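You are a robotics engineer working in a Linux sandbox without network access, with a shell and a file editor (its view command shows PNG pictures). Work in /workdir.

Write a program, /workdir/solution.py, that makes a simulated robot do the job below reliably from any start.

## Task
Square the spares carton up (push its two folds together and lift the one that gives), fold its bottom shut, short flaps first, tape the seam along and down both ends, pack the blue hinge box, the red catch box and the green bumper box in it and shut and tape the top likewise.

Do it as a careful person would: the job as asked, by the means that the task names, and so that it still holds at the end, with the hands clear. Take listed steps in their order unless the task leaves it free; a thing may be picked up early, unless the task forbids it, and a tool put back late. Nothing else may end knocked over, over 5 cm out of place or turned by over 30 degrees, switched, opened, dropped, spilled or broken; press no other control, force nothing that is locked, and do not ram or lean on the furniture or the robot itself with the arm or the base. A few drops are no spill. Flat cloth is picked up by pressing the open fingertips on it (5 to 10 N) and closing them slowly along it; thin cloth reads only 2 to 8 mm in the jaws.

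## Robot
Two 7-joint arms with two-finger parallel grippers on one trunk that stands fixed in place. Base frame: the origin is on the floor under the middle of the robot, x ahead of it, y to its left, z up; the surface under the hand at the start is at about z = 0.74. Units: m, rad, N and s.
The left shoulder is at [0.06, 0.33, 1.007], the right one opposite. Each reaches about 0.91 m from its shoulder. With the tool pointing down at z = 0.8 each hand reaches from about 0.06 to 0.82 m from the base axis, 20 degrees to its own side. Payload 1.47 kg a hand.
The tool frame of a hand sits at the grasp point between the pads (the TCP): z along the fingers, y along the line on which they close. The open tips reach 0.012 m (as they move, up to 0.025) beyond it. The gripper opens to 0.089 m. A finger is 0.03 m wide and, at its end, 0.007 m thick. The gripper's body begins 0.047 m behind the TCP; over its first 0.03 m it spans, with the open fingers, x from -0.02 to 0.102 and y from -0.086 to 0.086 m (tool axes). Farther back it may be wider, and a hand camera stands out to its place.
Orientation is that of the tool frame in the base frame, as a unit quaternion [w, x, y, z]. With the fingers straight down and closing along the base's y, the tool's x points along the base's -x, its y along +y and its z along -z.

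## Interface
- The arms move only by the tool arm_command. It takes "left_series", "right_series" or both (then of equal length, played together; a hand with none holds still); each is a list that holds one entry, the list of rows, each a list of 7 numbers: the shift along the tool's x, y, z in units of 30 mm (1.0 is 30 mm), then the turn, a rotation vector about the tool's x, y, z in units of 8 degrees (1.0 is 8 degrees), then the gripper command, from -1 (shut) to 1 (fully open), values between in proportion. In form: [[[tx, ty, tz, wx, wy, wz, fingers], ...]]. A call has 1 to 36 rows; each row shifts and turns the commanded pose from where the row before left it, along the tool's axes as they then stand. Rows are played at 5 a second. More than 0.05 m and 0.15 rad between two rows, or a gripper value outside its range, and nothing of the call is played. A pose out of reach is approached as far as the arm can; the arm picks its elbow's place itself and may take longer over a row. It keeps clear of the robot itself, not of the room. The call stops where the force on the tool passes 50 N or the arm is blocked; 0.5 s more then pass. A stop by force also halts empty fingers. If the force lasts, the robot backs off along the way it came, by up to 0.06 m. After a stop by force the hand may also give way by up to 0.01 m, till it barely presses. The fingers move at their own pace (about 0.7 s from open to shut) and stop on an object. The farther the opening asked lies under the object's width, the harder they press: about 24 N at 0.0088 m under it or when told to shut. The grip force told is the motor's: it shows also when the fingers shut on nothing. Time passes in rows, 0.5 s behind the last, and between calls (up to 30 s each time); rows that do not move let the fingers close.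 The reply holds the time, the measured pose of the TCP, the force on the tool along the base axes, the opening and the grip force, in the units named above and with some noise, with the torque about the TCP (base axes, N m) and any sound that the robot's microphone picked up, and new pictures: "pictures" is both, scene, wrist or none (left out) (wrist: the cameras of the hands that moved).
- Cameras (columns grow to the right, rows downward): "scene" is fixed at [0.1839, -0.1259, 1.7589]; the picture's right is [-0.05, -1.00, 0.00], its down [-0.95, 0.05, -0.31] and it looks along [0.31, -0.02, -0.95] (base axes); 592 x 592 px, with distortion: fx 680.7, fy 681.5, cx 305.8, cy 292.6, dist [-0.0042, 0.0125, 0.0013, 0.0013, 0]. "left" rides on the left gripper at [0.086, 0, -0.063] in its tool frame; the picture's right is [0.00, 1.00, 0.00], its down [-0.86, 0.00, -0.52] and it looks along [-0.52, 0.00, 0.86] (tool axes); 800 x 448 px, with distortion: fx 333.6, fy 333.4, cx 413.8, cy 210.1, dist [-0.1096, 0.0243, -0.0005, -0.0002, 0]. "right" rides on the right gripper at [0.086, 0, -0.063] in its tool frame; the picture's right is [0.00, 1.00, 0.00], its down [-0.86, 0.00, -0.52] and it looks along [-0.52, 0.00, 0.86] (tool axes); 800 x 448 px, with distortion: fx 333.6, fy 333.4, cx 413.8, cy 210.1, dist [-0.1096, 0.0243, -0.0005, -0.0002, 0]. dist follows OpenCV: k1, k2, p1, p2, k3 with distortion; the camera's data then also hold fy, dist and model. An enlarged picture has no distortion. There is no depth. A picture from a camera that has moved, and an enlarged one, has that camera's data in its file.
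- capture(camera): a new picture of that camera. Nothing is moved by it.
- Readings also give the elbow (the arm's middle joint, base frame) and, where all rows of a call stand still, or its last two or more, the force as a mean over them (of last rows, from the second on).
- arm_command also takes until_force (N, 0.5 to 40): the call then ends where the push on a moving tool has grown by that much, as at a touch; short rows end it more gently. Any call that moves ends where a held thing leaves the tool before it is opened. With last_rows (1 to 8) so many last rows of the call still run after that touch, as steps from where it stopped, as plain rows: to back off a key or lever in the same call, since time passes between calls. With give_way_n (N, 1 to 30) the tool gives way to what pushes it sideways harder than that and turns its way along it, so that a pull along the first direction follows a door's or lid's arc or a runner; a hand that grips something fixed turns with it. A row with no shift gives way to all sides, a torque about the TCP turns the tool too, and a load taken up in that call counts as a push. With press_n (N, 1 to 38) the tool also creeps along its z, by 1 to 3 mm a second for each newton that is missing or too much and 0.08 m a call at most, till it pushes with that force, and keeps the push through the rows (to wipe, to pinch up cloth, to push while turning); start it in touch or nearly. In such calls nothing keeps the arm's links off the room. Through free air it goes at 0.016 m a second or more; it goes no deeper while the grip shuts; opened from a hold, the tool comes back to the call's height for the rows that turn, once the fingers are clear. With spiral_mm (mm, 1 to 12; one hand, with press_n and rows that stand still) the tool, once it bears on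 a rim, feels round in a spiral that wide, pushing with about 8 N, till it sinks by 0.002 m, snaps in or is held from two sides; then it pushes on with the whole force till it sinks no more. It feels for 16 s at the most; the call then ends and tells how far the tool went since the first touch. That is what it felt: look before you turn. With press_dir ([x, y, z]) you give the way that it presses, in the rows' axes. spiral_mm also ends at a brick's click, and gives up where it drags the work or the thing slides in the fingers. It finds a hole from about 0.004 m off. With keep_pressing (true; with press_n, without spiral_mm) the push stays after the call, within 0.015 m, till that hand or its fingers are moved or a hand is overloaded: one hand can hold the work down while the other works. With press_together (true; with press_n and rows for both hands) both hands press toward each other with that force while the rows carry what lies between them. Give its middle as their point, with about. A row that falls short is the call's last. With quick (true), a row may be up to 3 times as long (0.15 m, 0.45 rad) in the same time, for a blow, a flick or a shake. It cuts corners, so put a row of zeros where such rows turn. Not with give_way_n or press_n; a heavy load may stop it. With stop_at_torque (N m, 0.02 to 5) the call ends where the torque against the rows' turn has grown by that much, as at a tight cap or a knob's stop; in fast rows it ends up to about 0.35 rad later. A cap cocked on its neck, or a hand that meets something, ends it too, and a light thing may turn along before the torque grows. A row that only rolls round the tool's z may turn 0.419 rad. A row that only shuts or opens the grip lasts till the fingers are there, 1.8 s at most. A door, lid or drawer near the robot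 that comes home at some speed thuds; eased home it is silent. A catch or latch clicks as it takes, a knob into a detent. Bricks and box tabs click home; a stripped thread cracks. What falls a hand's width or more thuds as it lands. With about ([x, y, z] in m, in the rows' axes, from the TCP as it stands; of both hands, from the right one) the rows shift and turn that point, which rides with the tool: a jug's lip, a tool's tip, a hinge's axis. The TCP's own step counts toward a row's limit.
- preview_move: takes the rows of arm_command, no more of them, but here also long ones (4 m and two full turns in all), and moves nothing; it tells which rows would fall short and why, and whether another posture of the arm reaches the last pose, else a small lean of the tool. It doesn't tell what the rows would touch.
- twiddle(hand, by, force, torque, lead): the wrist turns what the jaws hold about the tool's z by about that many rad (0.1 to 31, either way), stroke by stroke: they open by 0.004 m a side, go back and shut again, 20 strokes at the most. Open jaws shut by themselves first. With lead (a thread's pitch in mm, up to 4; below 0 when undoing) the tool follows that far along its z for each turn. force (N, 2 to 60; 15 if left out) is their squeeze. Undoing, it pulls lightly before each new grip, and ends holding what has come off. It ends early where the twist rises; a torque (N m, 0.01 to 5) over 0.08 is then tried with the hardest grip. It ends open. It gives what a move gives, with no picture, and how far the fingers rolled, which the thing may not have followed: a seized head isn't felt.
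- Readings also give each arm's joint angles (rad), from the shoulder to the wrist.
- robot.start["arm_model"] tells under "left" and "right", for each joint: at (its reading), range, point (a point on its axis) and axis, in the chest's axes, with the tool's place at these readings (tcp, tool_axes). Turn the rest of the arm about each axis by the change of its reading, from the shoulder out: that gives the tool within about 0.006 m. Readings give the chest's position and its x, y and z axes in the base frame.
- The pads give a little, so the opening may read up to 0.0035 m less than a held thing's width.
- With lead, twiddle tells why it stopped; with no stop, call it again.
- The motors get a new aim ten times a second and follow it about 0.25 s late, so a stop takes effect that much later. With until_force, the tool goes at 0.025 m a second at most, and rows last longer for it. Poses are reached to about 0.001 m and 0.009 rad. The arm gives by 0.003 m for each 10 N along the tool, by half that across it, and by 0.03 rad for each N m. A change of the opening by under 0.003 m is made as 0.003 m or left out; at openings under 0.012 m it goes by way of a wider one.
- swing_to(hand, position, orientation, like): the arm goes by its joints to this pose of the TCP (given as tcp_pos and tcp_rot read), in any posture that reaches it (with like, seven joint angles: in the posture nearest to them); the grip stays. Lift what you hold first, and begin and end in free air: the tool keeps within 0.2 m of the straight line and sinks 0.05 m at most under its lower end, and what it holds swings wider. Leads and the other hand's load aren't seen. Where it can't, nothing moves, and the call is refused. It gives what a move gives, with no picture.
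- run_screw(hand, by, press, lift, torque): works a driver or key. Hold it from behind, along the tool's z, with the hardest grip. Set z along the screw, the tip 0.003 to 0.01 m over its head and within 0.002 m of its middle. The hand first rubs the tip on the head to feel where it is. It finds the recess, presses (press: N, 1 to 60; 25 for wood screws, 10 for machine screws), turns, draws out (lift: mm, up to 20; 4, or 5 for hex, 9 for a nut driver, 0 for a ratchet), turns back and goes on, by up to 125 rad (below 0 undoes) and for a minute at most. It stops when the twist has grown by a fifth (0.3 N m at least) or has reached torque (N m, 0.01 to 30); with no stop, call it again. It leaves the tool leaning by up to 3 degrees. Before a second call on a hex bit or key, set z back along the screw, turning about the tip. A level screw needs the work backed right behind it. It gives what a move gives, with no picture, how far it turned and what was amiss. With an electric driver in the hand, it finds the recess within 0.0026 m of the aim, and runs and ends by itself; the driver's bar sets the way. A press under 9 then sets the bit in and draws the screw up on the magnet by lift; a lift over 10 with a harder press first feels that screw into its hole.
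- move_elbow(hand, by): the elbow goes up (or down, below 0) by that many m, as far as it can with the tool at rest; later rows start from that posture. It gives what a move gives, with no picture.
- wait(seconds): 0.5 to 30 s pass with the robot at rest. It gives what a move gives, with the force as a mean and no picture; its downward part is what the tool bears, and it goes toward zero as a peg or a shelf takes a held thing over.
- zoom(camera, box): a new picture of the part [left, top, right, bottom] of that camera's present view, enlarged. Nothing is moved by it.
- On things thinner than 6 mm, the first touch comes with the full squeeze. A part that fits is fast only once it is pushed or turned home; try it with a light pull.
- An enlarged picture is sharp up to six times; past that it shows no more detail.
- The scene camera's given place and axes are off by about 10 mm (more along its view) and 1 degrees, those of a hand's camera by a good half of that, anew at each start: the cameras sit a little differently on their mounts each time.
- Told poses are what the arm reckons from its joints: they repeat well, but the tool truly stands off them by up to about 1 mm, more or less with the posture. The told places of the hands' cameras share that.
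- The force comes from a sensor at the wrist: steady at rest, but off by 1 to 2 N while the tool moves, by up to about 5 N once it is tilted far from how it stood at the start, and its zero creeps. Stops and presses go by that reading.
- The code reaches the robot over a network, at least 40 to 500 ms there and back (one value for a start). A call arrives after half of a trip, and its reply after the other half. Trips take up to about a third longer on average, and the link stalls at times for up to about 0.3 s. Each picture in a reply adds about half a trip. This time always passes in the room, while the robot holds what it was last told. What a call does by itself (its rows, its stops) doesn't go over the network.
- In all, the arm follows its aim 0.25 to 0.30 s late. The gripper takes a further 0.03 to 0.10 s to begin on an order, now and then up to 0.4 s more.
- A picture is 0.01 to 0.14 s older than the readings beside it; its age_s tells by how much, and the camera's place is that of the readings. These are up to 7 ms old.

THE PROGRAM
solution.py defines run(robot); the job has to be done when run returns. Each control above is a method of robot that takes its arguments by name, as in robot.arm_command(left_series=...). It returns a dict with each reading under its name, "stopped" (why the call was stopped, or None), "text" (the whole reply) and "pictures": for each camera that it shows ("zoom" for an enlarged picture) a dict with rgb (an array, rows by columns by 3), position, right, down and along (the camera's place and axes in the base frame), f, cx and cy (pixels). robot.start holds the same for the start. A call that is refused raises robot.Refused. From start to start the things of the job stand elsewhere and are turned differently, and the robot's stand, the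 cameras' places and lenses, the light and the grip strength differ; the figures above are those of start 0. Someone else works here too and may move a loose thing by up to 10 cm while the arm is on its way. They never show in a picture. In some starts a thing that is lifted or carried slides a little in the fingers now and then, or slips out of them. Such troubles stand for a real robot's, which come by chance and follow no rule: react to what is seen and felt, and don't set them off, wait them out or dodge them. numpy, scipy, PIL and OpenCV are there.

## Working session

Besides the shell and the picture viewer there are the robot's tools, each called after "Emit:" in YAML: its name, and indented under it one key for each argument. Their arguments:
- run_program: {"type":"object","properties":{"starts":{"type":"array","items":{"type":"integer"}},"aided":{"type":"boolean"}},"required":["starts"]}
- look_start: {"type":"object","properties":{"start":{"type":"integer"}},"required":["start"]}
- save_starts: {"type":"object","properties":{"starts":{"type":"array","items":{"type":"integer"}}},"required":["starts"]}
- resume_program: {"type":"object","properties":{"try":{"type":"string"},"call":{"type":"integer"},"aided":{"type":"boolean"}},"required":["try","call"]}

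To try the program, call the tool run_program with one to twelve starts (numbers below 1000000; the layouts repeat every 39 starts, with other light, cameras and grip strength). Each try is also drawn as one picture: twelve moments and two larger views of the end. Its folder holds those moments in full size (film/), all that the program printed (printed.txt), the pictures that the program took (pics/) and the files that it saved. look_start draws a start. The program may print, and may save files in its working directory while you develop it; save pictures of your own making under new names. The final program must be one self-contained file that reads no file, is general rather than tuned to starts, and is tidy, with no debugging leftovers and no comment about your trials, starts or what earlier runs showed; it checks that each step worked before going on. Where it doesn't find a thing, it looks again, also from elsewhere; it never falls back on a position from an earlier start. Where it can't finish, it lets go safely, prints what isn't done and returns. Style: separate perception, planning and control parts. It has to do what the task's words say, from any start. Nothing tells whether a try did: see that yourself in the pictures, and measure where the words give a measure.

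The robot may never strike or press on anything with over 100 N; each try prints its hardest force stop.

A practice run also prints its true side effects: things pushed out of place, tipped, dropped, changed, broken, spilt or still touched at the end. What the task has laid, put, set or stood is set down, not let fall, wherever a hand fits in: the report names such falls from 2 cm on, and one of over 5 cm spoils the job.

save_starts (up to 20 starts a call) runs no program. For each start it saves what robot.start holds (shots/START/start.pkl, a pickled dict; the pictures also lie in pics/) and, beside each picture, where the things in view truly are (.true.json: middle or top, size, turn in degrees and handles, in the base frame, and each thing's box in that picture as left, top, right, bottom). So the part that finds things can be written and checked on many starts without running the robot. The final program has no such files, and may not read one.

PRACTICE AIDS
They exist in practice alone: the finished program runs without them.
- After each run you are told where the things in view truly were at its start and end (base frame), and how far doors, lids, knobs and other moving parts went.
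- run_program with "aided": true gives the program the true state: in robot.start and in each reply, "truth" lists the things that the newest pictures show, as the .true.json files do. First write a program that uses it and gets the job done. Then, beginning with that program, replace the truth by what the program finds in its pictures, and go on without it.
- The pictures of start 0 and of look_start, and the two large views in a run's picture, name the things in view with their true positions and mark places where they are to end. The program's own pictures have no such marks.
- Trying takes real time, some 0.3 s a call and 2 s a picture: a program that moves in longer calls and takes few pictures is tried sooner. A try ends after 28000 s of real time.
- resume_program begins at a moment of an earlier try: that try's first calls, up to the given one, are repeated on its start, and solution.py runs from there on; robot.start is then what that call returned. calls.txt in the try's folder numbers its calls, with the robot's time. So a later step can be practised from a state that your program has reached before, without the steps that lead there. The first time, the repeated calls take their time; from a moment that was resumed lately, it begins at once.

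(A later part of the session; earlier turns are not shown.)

```bash
cd /workdir; cat prog/p0_base.py
```

```text
"""Squares a flat carton up, shuts and tapes its bottom, packs three boxes and shuts and tapes its top.

The parts of this file: geometry and the shapes of things, perception (the two hand cameras),
planning (poses and paths), control (the arms), and the job itself.
"""
import itertools
import math
import re
from contextlib import suppress
from dataclasses import dataclass, field, replace
from functools import lru_cache, partial
from math import cos, pi, radians as rad, sin

import cv2
import numpy as np
from scipy.ndimage import map_coordinates
from scipy.spatial.transform import Rotation


class Failure(Exception):
    """A step could not be done."""


# ======================================================================================
# Geometry
# ======================================================================================

X, Y, Z = np.eye(3)
HANDS = ("left", "right")
SIDE = {"left": -1, "right": 1}  # the end or side of the carton at which each hand works
TABLE = 0.74


def norm(v):
    return float(np.linalg.norm(v))


def unit(v):
    return np.asarray(v, float) / norm(v)


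def level(heading):
    """The horizontal unit vector with this heading."""
    return np.array([cos(heading), sin(heading), 0.0])


def on_table(xy, height=0.0):
    return np.array([xy[0], xy[1], TABLE + height])


def wrap(angle, period=2 * pi):
    return (angle + period / 2) % period - period / 2


def rotation(vector):
    return cv2.Rodrigues(np.asarray(vector, float))[0]


def rotation_vector(matrix):
    return Rotation.from_matrix(matrix).as_rotvec()


def frame(z, x):
    """Axes with this z, and with x as near as can be to the one given."""
    z = unit(z)
    x = unit(x - z * (x @ z))
    return np.column_stack([x, np.cross(z, x), z])


def leaning(ahead, lean, camera=None):
    """Axes of a hand that points down, its tips leading toward `ahead`; the camera trails unless told."""
    return frame(ahead * sin(lean) - Z * cos(lean), -ahead if camera is None else camera)


@dataclass(frozen=True)
class Pose:
    """Place and axes of a TCP, and the opening of the jaws (None: as they are)."""
    p: np.ndarray
    R: np.ndarray
    gap: float = None

    def moved(self, shift):
        return replace(self, p=self.p + shift)

    def backed(self, distance):
        return self.moved(-self.R[:, 2] * distance)

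    def at_height(self, z):
        return self.moved(Z * (z - self.p[2]))

    def opened(self, gap):
        return replace(self, gap=gap)

    def apply(self, points):
        """Where points that are given in its own axes are."""
        return self.p + points @ self.R.T

    def then(self, other):
        """The pose that is `other` when seen from this one."""
        return Pose(self.apply(other.p), self.R @ other.R)

    def inverse(self):
        return Pose(-self.R.T @ self.p, self.R.T)

    def is_near(self, other, distance, angle):
        return norm(self.p - other.p) < distance and norm(rotation_vector(self.R.T @ other.R)) < angle

    def nudged(self, v):
        """Shifted by v[:3] and turned by v[3:], in its own axes."""
        return self.then(Pose(v[:3], rotation(v[3:])))


# ======================================================================================
# Shapes of the hand and of the things
# ======================================================================================

OPEN, SHUT = 0.0887, 0.0
FINGER_HALF_WIDTH = 0.0155
FINGER_THICKNESS = 0.0075
CAMERA_PLACE = np.array([0.086, 0.0, -0.063])
CAMERA_PITCH = rad(31)


def tip_reach(gap):
    """How far the fingertips stand beyond the TCP; they swing on links as the jaws open."""
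    return math.sqrt(0.055 ** 2 - (gap / 2 - 0.0082) ** 2) - 0.030


def fingertips_at(point, axes, gap, x=0.0, y=0.0):
    """The pose that puts the spot (x, y) of the plane of the fingertips at `point`."""
    return Pose(point - axes @ [x, y, tip_reach(gap)], axes, gap)


@dataclass(frozen=True)
class Block:
    """A cuboid: its middle, its axes as columns and its half sizes. With no height it is a disc."""
    middle: np.ndarray
    axes: np.ndarray
    half: np.ndarray

    def points(self, shares, inset=0.0):
        """The points of a grid through the block; `shares` runs from -1 to 1 along each of its axes."""
        grid = np.array(list(itertools.product(*shares))) * np.maximum(self.half - inset, 0)
        return self.middle + grid @ self.axes.T

    def corners(self):
        return self.points([(-1, 1)] * 3)


CARD = 0.0035
LENGTH, WIDTH = 0.200, 0.140  # inside the carton
LONG_WALL, SHORT_WALL = 0.101, 0.0935  # heights, from crease to crease
FLAP = 0.071
FLAP_INSET = 0.003
FLAT_CORNER = rad(2)
FLAT_SIZE = (LENGTH + WIDTH, LONG_WALL + 2 * FLAP, 2 * CARD)
LYING, BOTTOM_UP, UPRIGHT = "lying", "bottom up", "upright"
LONG_FLAPS, SHORT_FLAPS = {"left": 0, "right": 2}, {"left": 3, "right": 1}  # the walls, by the hand that folds them


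@dataclass(frozen=True)
class Carton:
    """The carton. `xy` is its axis when it stands, and the middle of its lowest wall when it lies.

    `corner` is the angle at its folds (near 0: flat). `flaps` holds the angles (0: open, pi/2: shut)
    of the four flaps at its upper end, or the end left of `heading` when it lies, then of the other four.
    """
    stance: str
    xy: np.ndarray
    heading: float
    corner: float = pi / 2
    flaps: np.ndarray = field(default_factory=lambda: np.zeros(8))

    @property
    def along(self):
        return level(self.heading)

    @property
    def across(self):
        return level(self.heading + pi / 2)

    @property
    def middle(self):
        if self.stance == LYING:
            slant = self.along * cos(self.corner) + Z * sin(self.corner)
            return on_table(self.xy, CARD) + slant * WIDTH / 2
        return on_table(self.xy, LONG_WALL / 2 + (FLAP if self.stance == BOTTOM_UP else CARD / 2))

    @property
    def top(self):
        """The middle of the upper face of the standing carton, once that is shut."""
        return self.middle + Z * (LONG_WALL + CARD) / 2

    def parameters(self):
        return np.r_[self.xy, self.heading, self.corner, self.flaps]

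    def with_parameters(self, v):
        return replace(self, xy=v[:2], heading=v[2], corner=v[3], flaps=v[4:])

    def with_flap(self, i, angle):
        return replace(self, flaps=np.where(np.arange(8) == i, angle, self.flaps))

    def is_at(self, place, distance, angle):
        return (self.stance == place.stance and norm(self.xy - place.xy) < distance
                and abs(wrap(self.heading - place.heading)) < angle)

    def walls(self):
        """The four walls, with axes that run round the carton, outward and toward its upper end."""
        along = self.along
        inward, axis = (Z, self.across) if self.stance == LYING else (self.across, Z)
        slant = along * cos(self.corner) + inward * sin(self.corner)
        end = along * sin(self.corner) - inward * cos(self.corner)
        return [Block(self.middle + offset + outward * CARD / 2, np.column_stack([run, outward, axis]),
                      np.array([length, CARD, height]) / 2)
                for offset, run, outward, length, height in ((-slant * WIDTH / 2, along, -inward, LENGTH, LONG_WALL),
                                                             (along * LENGTH / 2, slant, end, WIDTH, SHORT_WALL),
                                                             (slant * WIDTH / 2, along, inward, LENGTH, LONG_WALL),
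                                                             (-along * LENGTH / 2, slant, -end, WIDTH, SHORT_WALL))]

    def blocks(self):
        walls = self.walls()
        return walls + [flap_of(wall, angle, end) for end, angles in ((1, self.flaps[:4]), (-1, self.flaps[4:]))
                        for wall, angle in zip(walls, angles)]


def flap_of(wall, angle, end=1):
    """The flap at one end of a wall, with axes along its crease, out of its face and toward its free edge."""
    run, outward, axis = wall.axes.T
    way, face = end * axis * cos(angle) - outward * sin(angle), outward * cos(angle) + end * axis * sin(angle)
    return Block(wall.middle + end * axis * wall.half[2] + way * FLAP / 2, np.column_stack([run, face, way]),
                 np.array([wall.half[0] - FLAP_INSET, CARD / 2, FLAP / 2]))


BOX_SIZES = {"blue": (0.095, 0.052, 0.036), "red": (0.075, 0.048, 0.038), "green": (0.060, 0.040, 0.028)}


@dataclass(frozen=True)
class Box:
    """A box on the table; `size` is its length (along `heading`), width and height as it lies."""
    colour: str
    xy: np.ndarray
    heading: float
    size: tuple

    def parameters(self):
        return np.r_[self.xy, self.heading]

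    def with_parameters(self, v):
        return replace(self, xy=v[:2], heading=v[2])

    def is_at(self, place, distance, angle):
        return (self.size == place.size and norm(self.xy - place.xy) < distance
                and abs(wrap(self.heading - place.heading, pi)) < angle)

    def blocks(self):
        return [Block(on_table(self.xy, self.size[2] / 2), rotation(Z * self.heading), np.array(self.size) / 2)]


# The tape gun's own axes: x from the handle to the nose, z along the roller, origin in its middle.
GUN_ROLLER = np.array([0.1415, -0.0505, 0.0])
GUN_GRIP = np.array([-0.058, -0.017, 0.003])
GUN_HANDLE_WIDTH = 0.022
ROLLER_RADIUS = 0.012
GUN_CORE = Block(np.array([0.0363, 0.010, 0.0264]), np.eye(3), np.array([0.0373, 0.0373, 0.0]))
GUN_HANDLE = Block(np.array([-0.0885, -0.017, 0.0]), np.eye(3), np.array([0.063, 0.0107, 0.0114]))
# On its other side a plate leaves only this of the handle to be seen, and a rim of the core.
GUN_BARE_HANDLE = Block(np.array([-0.096, -0.017, 0.0]), np.eye(3), np.array([0.0555, 0.0107, 0.0114]))
GUN_CORE_RIM = Block(np.array([0.037, 0.032, -0.0264]), np.eye(3), np.array([0.018, 0.004, 0.0]))
RIGHT_WAY_UP, ON_EDGE, UPSIDE_DOWN = "right way up", "on edge", "upside down"
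# How it rests on the table: the height of its middle, its pitch and its roll.
GUN_RESTS = {RIGHT_WAY_UP: (0.029, 0.0, 0.0), ON_EDGE: (0.046, rad(-7), pi / 2), UPSIDE_DOWN: (0.029, 0.0, pi)}


@dataclass(frozen=True)
class Gun:
    """The tape gun, at `pose` nudged by `nudge`. Its blocks are its red parts: the roll's core and the handle."""
    pose: Pose
    stance: str = RIGHT_WAY_UP
    nudge: np.ndarray = field(default_factory=lambda: np.zeros(6))

    @staticmethod
    def lying(xy, heading, stance=RIGHT_WAY_UP):
        height, pitch, roll = GUN_RESTS[stance]
        return Gun(Pose(on_table(xy, height), rotation(Z * heading) @ rotation(Y * pitch) @ rotation(X * roll)), stance)

    @property
    def place(self):
        return self.pose.nudged(self.nudge)

    @property
    def xy(self):
        return self.place.p[:2]

    @property
    def heading(self):
        return math.atan2(*self.place.R[1::-1, 0])

    def is_at(self, other, distance, angle):
        return self.place.is_near(other.place, distance, angle)

    def parameters(self):
        return self.nudge

    def with_parameters(self, v):
        return replace(self, nudge=v)

    def blocks(self):
        place = self.place
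        parts = [GUN_CORE, GUN_HANDLE] if self.stance == RIGHT_WAY_UP else [GUN_BARE_HANDLE]
        return [Block(place.apply(part.middle), place.R, part.half) for part in parts]
```

```bash
cd /workdir; cat prog/p1_perception.py
```

```text
# ======================================================================================
# Perception: pictures
# ======================================================================================

# A colour's hue, how far that may stray, and its least strength, in the plane of
# log(red / green) and log(blue / green) that has the table's grey as its origin.
TINTS = {"card": (rad(-64), rad(17), 0.33), "red": (rad(-14), rad(24), 0.45),
         "blue": (rad(146), rad(32), 0.33), "green": (rad(-152), rad(32), 0.28)}


@dataclass
class Camera:
    """What is learnt about a hand's camera: how it sees grey, and how it truly sits on its mount."""
    grey: np.ndarray = None
    mount: np.ndarray = field(default_factory=lambda: np.zeros(6))


class View:
    """One picture from a hand's camera, taken with the TCP at `tool`."""

    def __init__(self, picture, camera, tool):
        self.picture, self.camera, self.tool = picture, camera, tool
        self.told = Pose(np.array(picture["position"]),
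                         np.column_stack([picture["right"], picture["down"], picture["along"]]))
        self.lens = np.array([[picture["f"], 0, picture["cx"]], [0, picture["fy"], picture["cy"]], [0, 0, 1]])
        self.distortion = np.array(picture["dist"])
        red, green, blue = cv2.split(np.log(cv2.GaussianBlur(picture["rgb"].astype(np.float32), (0, 0), 0.8) + 8))
        self.image = cv2.merge([red - green, blue - green, green])
        self.clear = self._beside_fingers()
        if camera.grey is None:
            camera.grey = self._table_grey()
        self.image[..., :2] -= camera.grey
        self._masks = {}

    def _beside_fingers(self):
        """1 where the hand's own fingers are not in the way."""
        clear = np.ones(self.image.shape[:2], np.float32)
        inner, tip = self.tool.gap / 2, tip_reach(self.tool.gap)
        for side in (-1, 1):
            corners = np.array([(x * FINGER_HALF_WIDTH, side * (inner + y), z) for x in (-1, 1)
                                for y, z in ((0, tip), (0.008, tip), (0, -0.04), (0.03, -0.04))])
            pixels = self.project(self.tool.apply(corners))
            cv2.fillConvexPoly(clear, cv2.convexHull(pixels.astype(np.int32)), 0)
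        clear[-25:] = 0
        size = 25 if self.camera.mount.any() else 65
        return cv2.erode(clear, cv2.getStructuringElement(cv2.MORPH_ELLIPSE, (size, size)))

    def _table_grey(self):
        ground = np.array([on_table(xy) for xy in grid((0.36, 0.74), (-0.6, 0.34), 0.01)])
        pixels = self.project(ground)
        tints = self.sample(self.image, pixels[self.sample(self.clear, pixels) == 1])[:, :2]
        return np.median(tints[np.linalg.norm(tints - [0, -0.06], axis=1) < 0.2], axis=0)

    @property
    def eye(self):
        return self.told.nudged(self.camera.mount)

    def project(self, points, eye=None):
        """The pixels at which points appear; those far outside the picture are only told to be outside."""
        eye = eye or self.eye
        local = (points - eye.p) @ eye.R
        x, y = np.moveaxis(np.clip(local[..., :2] / np.maximum(local[..., 2:], 1e-3), -1.6, 1.6), -1, 0)
        k1, k2, p1, p2, k3 = self.distortion
        r = x * x + y * y
        scale = 1 + r * (k1 + r * (k2 + r * k3))
        bent = np.stack([x * scale + 2 * p1 * x * y + p2 * (r + 2 * x * x),
                         y * scale + 2 * p2 * x * y + p1 * (r + 2 * y * y)], -1)
        return bent * np.diag(self.lens)[:2] + self.lens[:2, 2]

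    def point_at(self, pixel, height):
        """The point that is seen at a pixel, if it lies `height` above the table."""
        x, y = cv2.undistortPoints(np.array([[pixel]], float), self.lens, self.distortion).ravel()
        eye = self.eye
        ray = eye.R @ [x, y, 1]
        return eye.p + ray * (TABLE + height - eye.p[2]) / min(ray[2], -1e-3)

    @staticmethod
    def sample(image, pixels, outside=0.0):
        columns, rows = np.moveaxis(pixels, -1, 0)
        layers = [map_coordinates(layer, [rows, columns], order=1, cval=outside) for layer in cv2.split(image)]
        return layers[0] if len(layers) == 1 else np.stack(layers, -1)

    def mask(self, colour):
        """1 where the picture has this colour, 0 where it has not, 0.5 where a finger hides it."""
        if colour not in self._masks:
            hue, stray, least = TINTS[colour]
            a, b = cv2.split(cv2.GaussianBlur(self.image, (0, 0), 0.8))[:2]
            has = (abs(wrap(np.arctan2(b, a) - hue)) < stray) & (np.hypot(a, b) > least)
            self._masks[colour] = np.where(self.clear > 0, has, 0.5).astype(np.float32)
        return self._masks[colour]

    def shows(self, colour, points):
        return self.sample(self.mask(colour), self.project(points), outside=0.5)

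    def patches(self, colour):
        """The convex outlines of the patches of this colour."""
        joined = cv2.morphologyEx((self.mask(colour) == 1).astype(np.uint8), cv2.MORPH_CLOSE, np.ones((5, 5), np.uint8))
        contours, _ = cv2.findContours(joined, cv2.RETR_EXTERNAL, cv2.CHAIN_APPROX_SIMPLE)
        hulls = [cv2.convexHull(contour).astype(np.float32) for contour in contours]
        return [hull for hull in hulls if cv2.contourArea(hull) > 100]


def grid(xs, ys, step):
    return np.array(list(itertools.product(np.arange(xs[0], xs[1] + 1e-9, step), np.arange(ys[0], ys[1] + 1e-9, step))))


def centroid(hull):
    moments = cv2.moments(hull)
    return np.array([moments["m10"], moments["m01"]]) / moments["m00"]


# ======================================================================================
# Perception: fitting a shape to the edges in pictures
# ======================================================================================

EDGE_STEP = 0.005
CLEAR_EDGE = 0.05  # the change of colour from pixel to pixel that counts as an edge


@lru_cache(None)
def edges_of(half):
    """Points on a block's edges in its own axes, the way each edge runs, and the two faces that meet there."""
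    if half[2] == 0:
        angles = np.arange(0, 2 * pi, 0.5 * EDGE_STEP / half[0])
        return [(level(a) * half[0], level(a + pi / 2), np.zeros(3)) for a in angles]
    return [(faces * half + run * place, run, faces)
            for run, length in zip(np.eye(3), half) if length > CARD / 2
            for faces in np.array(list(itertools.product((-1, 0, 1), repeat=3))) if np.all(abs(faces) == 1 - run)
            for place in np.linspace(-length, length, 4 + int(2 * length / EDGE_STEP))[1:-1]]


def hidden(points, owners, blocks, eye):
    """Which points a block other than their own hides from `eye`."""
    behind = np.zeros(len(points), bool)
    for i, block in enumerate(blocks):
        if block.half[2] > 0:
            start, way = (points - block.middle) @ block.axes, (eye - points) @ block.axes + 1e-9
            crossings = (np.array([-1, 1])[:, None, None] * (block.half + 0.0004) - start) / way
            enter, leave = crossings.min(0).max(1), crossings.max(0).min(1)
            behind |= (enter < leave) & (leave > 0) & (owners != i)
    return behind


class Contour:
    """The points on the blocks' edges that stand out against what lies behind them in a view."""

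    def __init__(self, view, blocks, only=None):
        self.view = view
        eye, parts = view.eye.p, []
        for i in range(len(blocks)) if only is None else only:
            local, run, faces = edge_table(tuple(blocks[i].half))
            facing = (faces * ((eye - blocks[i].middle) @ blocks[i].axes) > blocks[i].half) & (faces != 0)
            keep = (facing.sum(1) == 1) | ~faces.any(1)
            parts.append((np.full(keep.sum(), i), local[keep], run[keep]))
        self.owners, self.local, run = map(np.concatenate, zip(*parts))
        points = self.points(blocks)
        pixels = view.project(points)
        along = view.project(self.points(blocks, run * 0.001)) - pixels
        outward = view.project(self.points(blocks, self.local * 0.02)) - pixels
        normals = along[:, ::-1] * [1, -1] / (np.linalg.norm(along, axis=1, keepdims=True) + 1e-9)
        normals *= np.sign((normals * outward).sum(1, keepdims=True))
        keep = (view.sample(view.clear, pixels) == 1) & ~hidden(points, self.owners, blocks, eye)
        self.owners, self.local, self.pixels, self.normals = (a[keep] for a in (self.owners, self.local, pixels, normals))

    def points(self, blocks, shift=0.0):
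        middles, axes = np.array([b.middle for b in blocks]), np.array([b.axes for b in blocks])
        return middles[self.owners] + np.einsum("nij,nj->ni", axes[self.owners], self.local + shift)

    def search(self, colour, reach):
        """For each point, how far out the likeliest edge within `reach` pixels lies, and how clear it is (0 to 1)."""
        steps = np.arange(-reach - 2, reach + 3)
        pixels = self.pixels[:, None] + self.normals[:, None] * steps[:, None]
        profile = self.view.sample(self.view.image, pixels, outside=np.nan)
        slope = np.nan_to_num(profile[:, 2:] - profile[:, :-2]) / 2
        strength = np.maximum(-slope[..., :2] @ level(TINTS[colour][0])[:2], 0)
        # Card also stands out against card, by its shade; the other things are darker than the table.
        strength += 0.6 * (abs(slope[..., 2]) if colour == "card" else np.maximum(slope[..., 2], 0))
        before, here, after = strength[:, :-2], strength[:, 1:-1], strength[:, 2:]
        clearness = np.minimum(here / CLEAR_EDGE, 1) * ((here >= before) & (here > after))
        best = np.arange(len(here)), (clearness * here ** 0.3 / (1 + (steps[2:-2] / reach) ** 2)).argmax(1)
        between = (after - before)[best] / (2 * np.maximum(2 * here - before - after, 1e-6)[best])
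        return steps[2:-2][best[1]] + np.clip(between, -0.5, 0.5), clearness[best]

    def support(self, colour):
        """For each point, how well the picture bears it out (0 to 1)."""
        offsets, clearness = self.search(colour, 3)
        return clearness ** 2 * np.exp(-(offsets / 2.0) ** 2)


@lru_cache(None)
def edge_table(half):
    return [np.array(column) for column in zip(*edges_of(half))]


def fit(views, thing, colour, spread, reaches=(12, 8, 5, 3, 3), cameras=()):
    """Moves `thing` onto its edges in the views; `spread` tells how far each of its parameters may be off.

    The mounts of the given cameras are corrected along with it.
    Returns the thing, and the share of its contour that the views bear out.
    """
    count = len(spread)
    start = np.concatenate([thing.parameters()] + [np.zeros(6) for _ in cameras])
    spread = np.concatenate([spread] + [MOUNT_SPREAD for _ in cameras])
    values = np.concatenate([thing.parameters()] + [camera.mount for camera in cameras])

    def blocks_at(v):
        for i, camera in enumerate(cameras):
            camera.mount = v[count + 6 * i:count + 6 * i + 6]
        return thing.with_parameters(v[:count]).blocks()

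    def shifts(v):
        blocks = blocks_at(v)
        return np.concatenate([((c.view.project(c.points(blocks)) - c.pixels) * c.normals).sum(1) for c in contours])

    for reach in reaches:
        contours = [Contour(view, blocks_at(values)) for view in views]
        offsets, clearness = map(np.concatenate, zip(*(contour.search(colour, reach) for contour in contours)))
        jacobian = np.column_stack([shifts(values + step) for step in np.diag(spread * 0.001)]) / 0.001
        step = np.zeros(len(values))
        for _ in range(8):
            weights = 0.1 * clearness ** 2 / (1 + ((offsets - jacobian @ step) / (0.3 * reach)) ** 2) ** 2
            step = np.linalg.solve(jacobian.T @ (jacobian * weights[:, None]) + np.eye(len(values)),
                                   jacobian.T @ (weights * offsets) - (values - start) / spread)
        values = values + step * spread
    support = np.concatenate([Contour(view, blocks_at(values)).support(colour) for view in views])
    return thing.with_parameters(values[:count]), support.sum() / max(len(support), 30)


MOUNT_SPREAD = np.array([0.008, 0.008, 0.02, 0.014, 0.014, 0.014])


def best_placement(views, colour, points, pivot, spots, turns):
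    """The spot for `pivot`, and the turn about it, that put the most of `points` on this colour; and that share."""
    shifts = np.c_[spots - pivot[:2], np.zeros(len(spots))][:, None]
    shares = np.array([np.mean([view.shows(colour, pivot + (points - pivot) @ rotation(Z * turn).T + shifts).mean(1)
                                for view in views], axis=0) for turn in turns])
    turn, spot = np.unravel_index(shares.argmax(), shares.shape)
    return spots[spot], turns[turn], shares.max()


# ======================================================================================
# Perception: the things
# ======================================================================================

SURE, CERTAIN = 0.55, 0.68  # a fit that the views bear out this well is trusted; no better one is sought
TABLE_SPOTS = grid((0.2, 0.9), (-0.5, 0.4), 0.016)


def best_of(fits):
    return max(fits, key=lambda found: found[1], default=(None, 0.0))


def place_carton(views, guess, spots, turns):
    """The guessed carton at the place where its colour is seen, and how much of it has that colour there."""
    points = np.vstack([block.points([(-1, -0.33, 0.33, 1), (0,), (-1, 1)], inset=0.01) for block in guess.blocks()])
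    xy, turn, share = best_placement(views, "card", points, on_table(guess.xy), spots, turns)
    return replace(guess, xy=xy, heading=guess.heading + turn), share


def spot_flat_carton(views):
    """Roughly where the flat carton lies, but not which way round."""
    return place_carton(views, Carton(LYING, np.zeros(2), 0.0, FLAT_CORNER), TABLE_SPOTS, np.radians(np.arange(0, 180, 6)))


def find_flat_carton(views, cameras):
    """The flat carton, whose slots tell which way round it lies. The cameras are calibrated on it."""
    found, _ = spot_flat_carton(views)
    turned = replace(found, xy=2 * found.middle[:2] - found.xy, heading=found.heading - pi)

    def calibrate(carton):
        return fit(views, carton, "card", np.r_[0.02, 0.02, 0.2, np.full(9, 0.002)], (30, 20, 14, 9, 6, 4, 3, 3), cameras)
    return calibrate(best_of(map(calibrate, (found, turned)))[0])


def fit_carton(views, guess, reaches=(12, 8, 5, 3, 3)):
    """The carton as it is near the guess, its upper flaps at whatever angles they have."""
    lying = guess.stance == LYING
    spread = np.r_[0.02, 0.02, 0.2, 0.2 if lying else 0.06, np.full(4, 0.03 if lying else 0.15), np.full(4, 0.03)]
    carton, _ = fit(views, guess, "card", spread, reaches)
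    for i in () if lying else (0, 2, 1, 3):
        carton = max((carton.with_flap(i, angle) for angle in np.radians(np.arange(-72, 106, 3))),
                     key=lambda trial: flap_support(views, trial, i) - 8 * abs(trial.flaps[i] - guess.flaps[i]))
    return fit(views, carton, "card", spread, (5, 3, 3))


def flap_support(views, carton, i):
    blocks = carton.blocks()
    face = blocks[4 + i].points([np.linspace(-1, 1, 7), (0,), (0, 1)], inset=0.004)
    return sum((Contour(view, blocks, [4 + i]).support("card") - 0.4).sum() - 4 * (view.shows("card", face) == 0).sum()
               for view in views)


def find_carton(views, guesses):
    """The carton, which should be like the first guess but may be like another, and may have moved."""
    first = guesses[0]
    if first.stance == LYING:
        guesses = guesses + [replace(first, corner=rad(corner)) for corner in (2, 25, 45, 65, 85)]
    else:
        guesses = guesses + [first.with_flap(0, rad(50)).with_flap(2, rad(50))]
    found = fit_carton(views, first)
    for guess in guesses + [None, None]:
        if found[1] > CERTAIN:
            break
        if guess:
            guess, _ = place_carton(views, guess, guess.xy + grid((-0.27, 0.27), (-0.27, 0.27), 0.015),
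                                    np.radians(np.arange(-42, 43, 7)))
        found = best_of([found, fit_carton(views, guess or found[0], (30, 20, 14, 9, 6, 4, 3))])
    return found


def tape_contrast(view, points, aside):
    """By how much the picture is more orange at the points than to either side of them; 0 where it does not show them."""
    pixels = [view.project(points + aside * offset) for offset in (-0.01, 0.01, -0.042, 0.042)]
    tints = [view.sample(view.image, where)[:, :2] for where in pixels]
    redder, bluer = ((tints[0] + tints[1] - tints[2] - tints[3]) / 2).T
    shown = np.all([view.sample(view.clear, where) == 1 for where in pixels], axis=0)
    return shown * (redder + 0.5 * np.maximum(-bluer, 0))


def find_tape(views, carton):
    """For the seam and for each end wall below it, the share of it that shows tape."""
    stretches = [(Z, carton.top + np.outer(np.linspace(-0.09, 0.09, 13), carton.along))]
    stretches += [(outward, carton.top + outward * (LENGTH / 2 + CARD) - np.outer(np.linspace(0.016, 0.04, 5), Z))
                  for outward in (-carton.along, carton.along)]
    return [np.mean(np.max([tape_contrast(view, points, carton.across) * (unit(view.eye.p - points[0]) @ outward > 0.25)
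                            for view in views], axis=0) > 0.07) for outward, points in stretches]


def overlap(view, hull, box):
    """The share of a patch that lies within the box's outline, and the share of the outline that it fills."""
    outline = cv2.convexHull(view.project(box.blocks()[0].corners()).astype(np.float32))
    common, _ = cv2.intersectConvexConvex(hull, outline)
    return common / cv2.contourArea(hull), common / cv2.contourArea(outline)


def fit_box(view, guess):
    return fit([view], guess, guess.colour, np.array([0.01, 0.01, 0.3]), (20, 12, 8, 5, 3, 3))


def fit_box_to_patch(view, hull, colour, size):
    """The box that a patch belongs to; from above, its label leaves only a band of its colour."""
    middle = view.point_at(centroid(hull), size[2] / 2)[:2]
    guesses = [Box(colour, middle + level(heading + pi / 2)[:2] * size[1] * aside, heading, size)
               for heading in np.radians(np.arange(0, 180, 12)) for aside in (-0.28, 0.0, 0.28)]
    fits = []
    for guess in sorted(guesses, key=lambda guess: -np.prod(overlap(view, hull, guess)))[:6]:
        box, support = fit_box(view, guess)
        within, filled = overlap(view, hull, box)
        fits.append((box, support * within * min(1.0, 0.4 + filled) * (1.0 if size == BOX_SIZES[colour] else 0.7)))
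    return best_of(fits)


def find_box(views, colour, passed_over):
    """The box of this colour on the table, whichever face it lies on, outside some circles (middle, radius)."""
    length, width, height = BOX_SIZES[colour]
    patches = [(view, hull, view.point_at(centroid(hull), height / 2)[:2]) for view in views for hull in view.patches(colour)]
    return best_of(fit_box_to_patch(view, hull, colour, size) for view, hull, xy in patches
                   if 0.15 < xy[0] < 1.05 and -0.8 < xy[1] < 0.55
                   and all(norm(xy - middle) > radius for middle, radius in passed_over)
                   for size in ((length, width, height), (length, height, width), (width, height, length)))


def find_box_again(view, box):
    """The box as it lies now, if that is about where it did; glare may wash out a part of its colour."""
    seen, support = fit_box(view, box)
    return seen, support if seen.is_at(box, 0.008, rad(10)) else 0.0


def shows_inside(views, carton, colour):
    """Whether a box of this colour is seen inside the open carton; its label leaves only a band of the colour."""
    step = 0.003
    spots = grid((step - LENGTH / 2, LENGTH / 2), (step - WIDTH / 2, WIDTH / 2), step)
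    points = on_table(carton.xy, 0.04) + spots @ [carton.along, carton.across]
    counts = [((view.shows(colour, points) == 1) & ~hidden(points, -1, carton.blocks(), view.eye.p)).sum() for view in views]
    return max(counts) * step ** 2 > 0.04 * BOX_SIZES[colour][0] * BOX_SIZES[colour][1]


def stance_likeness(view, gun):
    """How well the top of the gun's roll suits its stance (0 to 1): there one sees the core, the tape or the plate."""
    hub = gun.place.apply(GUN_CORE.middle * [1, 0.5, 0]) + np.outer([-0.015, 0.0, 0.015], level(gun.heading))
    if gun.stance == ON_EDGE:
        return 0.8 * view.shows("card", hub + Z * 0.0525).mean()
    return 1.0 if gun.stance == RIGHT_WAY_UP else 1 - view.shows("red", hub + Z * 0.028).mean()


def find_gun(views):
    """The gun on the table, however it lies. Each red patch is tried as the part that marks a stance."""
    handle = GUN_BARE_HANDLE.points([np.linspace(-1, 1, 10), (0,), (0,)], inset=0.004)
    marks = {RIGHT_WAY_UP: GUN_CORE.middle + [level(a) * 0.03 for a in np.arange(0, 2 * pi, pi / 5)], ON_EDGE: handle,
             UPSIDE_DOWN: GUN_CORE_RIM.points([np.linspace(-1, 1, 5), (-1, 1), (0,)])}
    fits = []
    for view, stance, half_turn in itertools.product(views, marks, (0, 180)):
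        place = Gun.lying(np.zeros(2), 0.0, stance).place
        pivot, points = place.apply(marks[stance].mean(0)), place.apply(np.vstack([marks[stance], handle]))
        spots = np.array([view.point_at(centroid(hull), pivot[2] - TABLE)[:2] for hull in view.patches("red")])
        if len(spots):
            xy, turn, share = best_placement([view], "red", points, pivot, spots, np.radians(half_turn + np.arange(180)))
            guess = Gun.lying(xy - (rotation(Z * turn) @ pivot)[:2], turn, stance)
            upward = abs(place.R[2]) > 0.9  # it may shift along the table and turn on it
            gun, support = fit([view], guess, "red", np.r_[np.where(upward, 1e-4, 0.01), np.where(upward, 0.1, 1e-4)],
                               (8, 5, 3, 3))
            fits.append((gun, support * share * stance_likeness(view, gun)))
    return best_of(fits)


def find_gun_hold(view, hold):
    """Where the hand is in the axes of the gun that it holds about as `hold` says."""
    spread = np.array([0.01, 0.002, 0.01, 0.03, 0.2, 0.03])
    gun, support = best_of(fit([view], Gun(view.tool.then(guess.inverse())), "red", spread, (40, 25, 15, 8, 5, 3, 3))
                           for guess in [hold] + [hold.moved(X * slide) for slide in (-0.015, 0.015)])
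    gun = gun.with_parameters(gun.nudge * [1, 0, 1, 0, 1, 0])  # it can only slide and turn in the plane of the jaws
    return gun.place.inverse().then(view.tool), support
```

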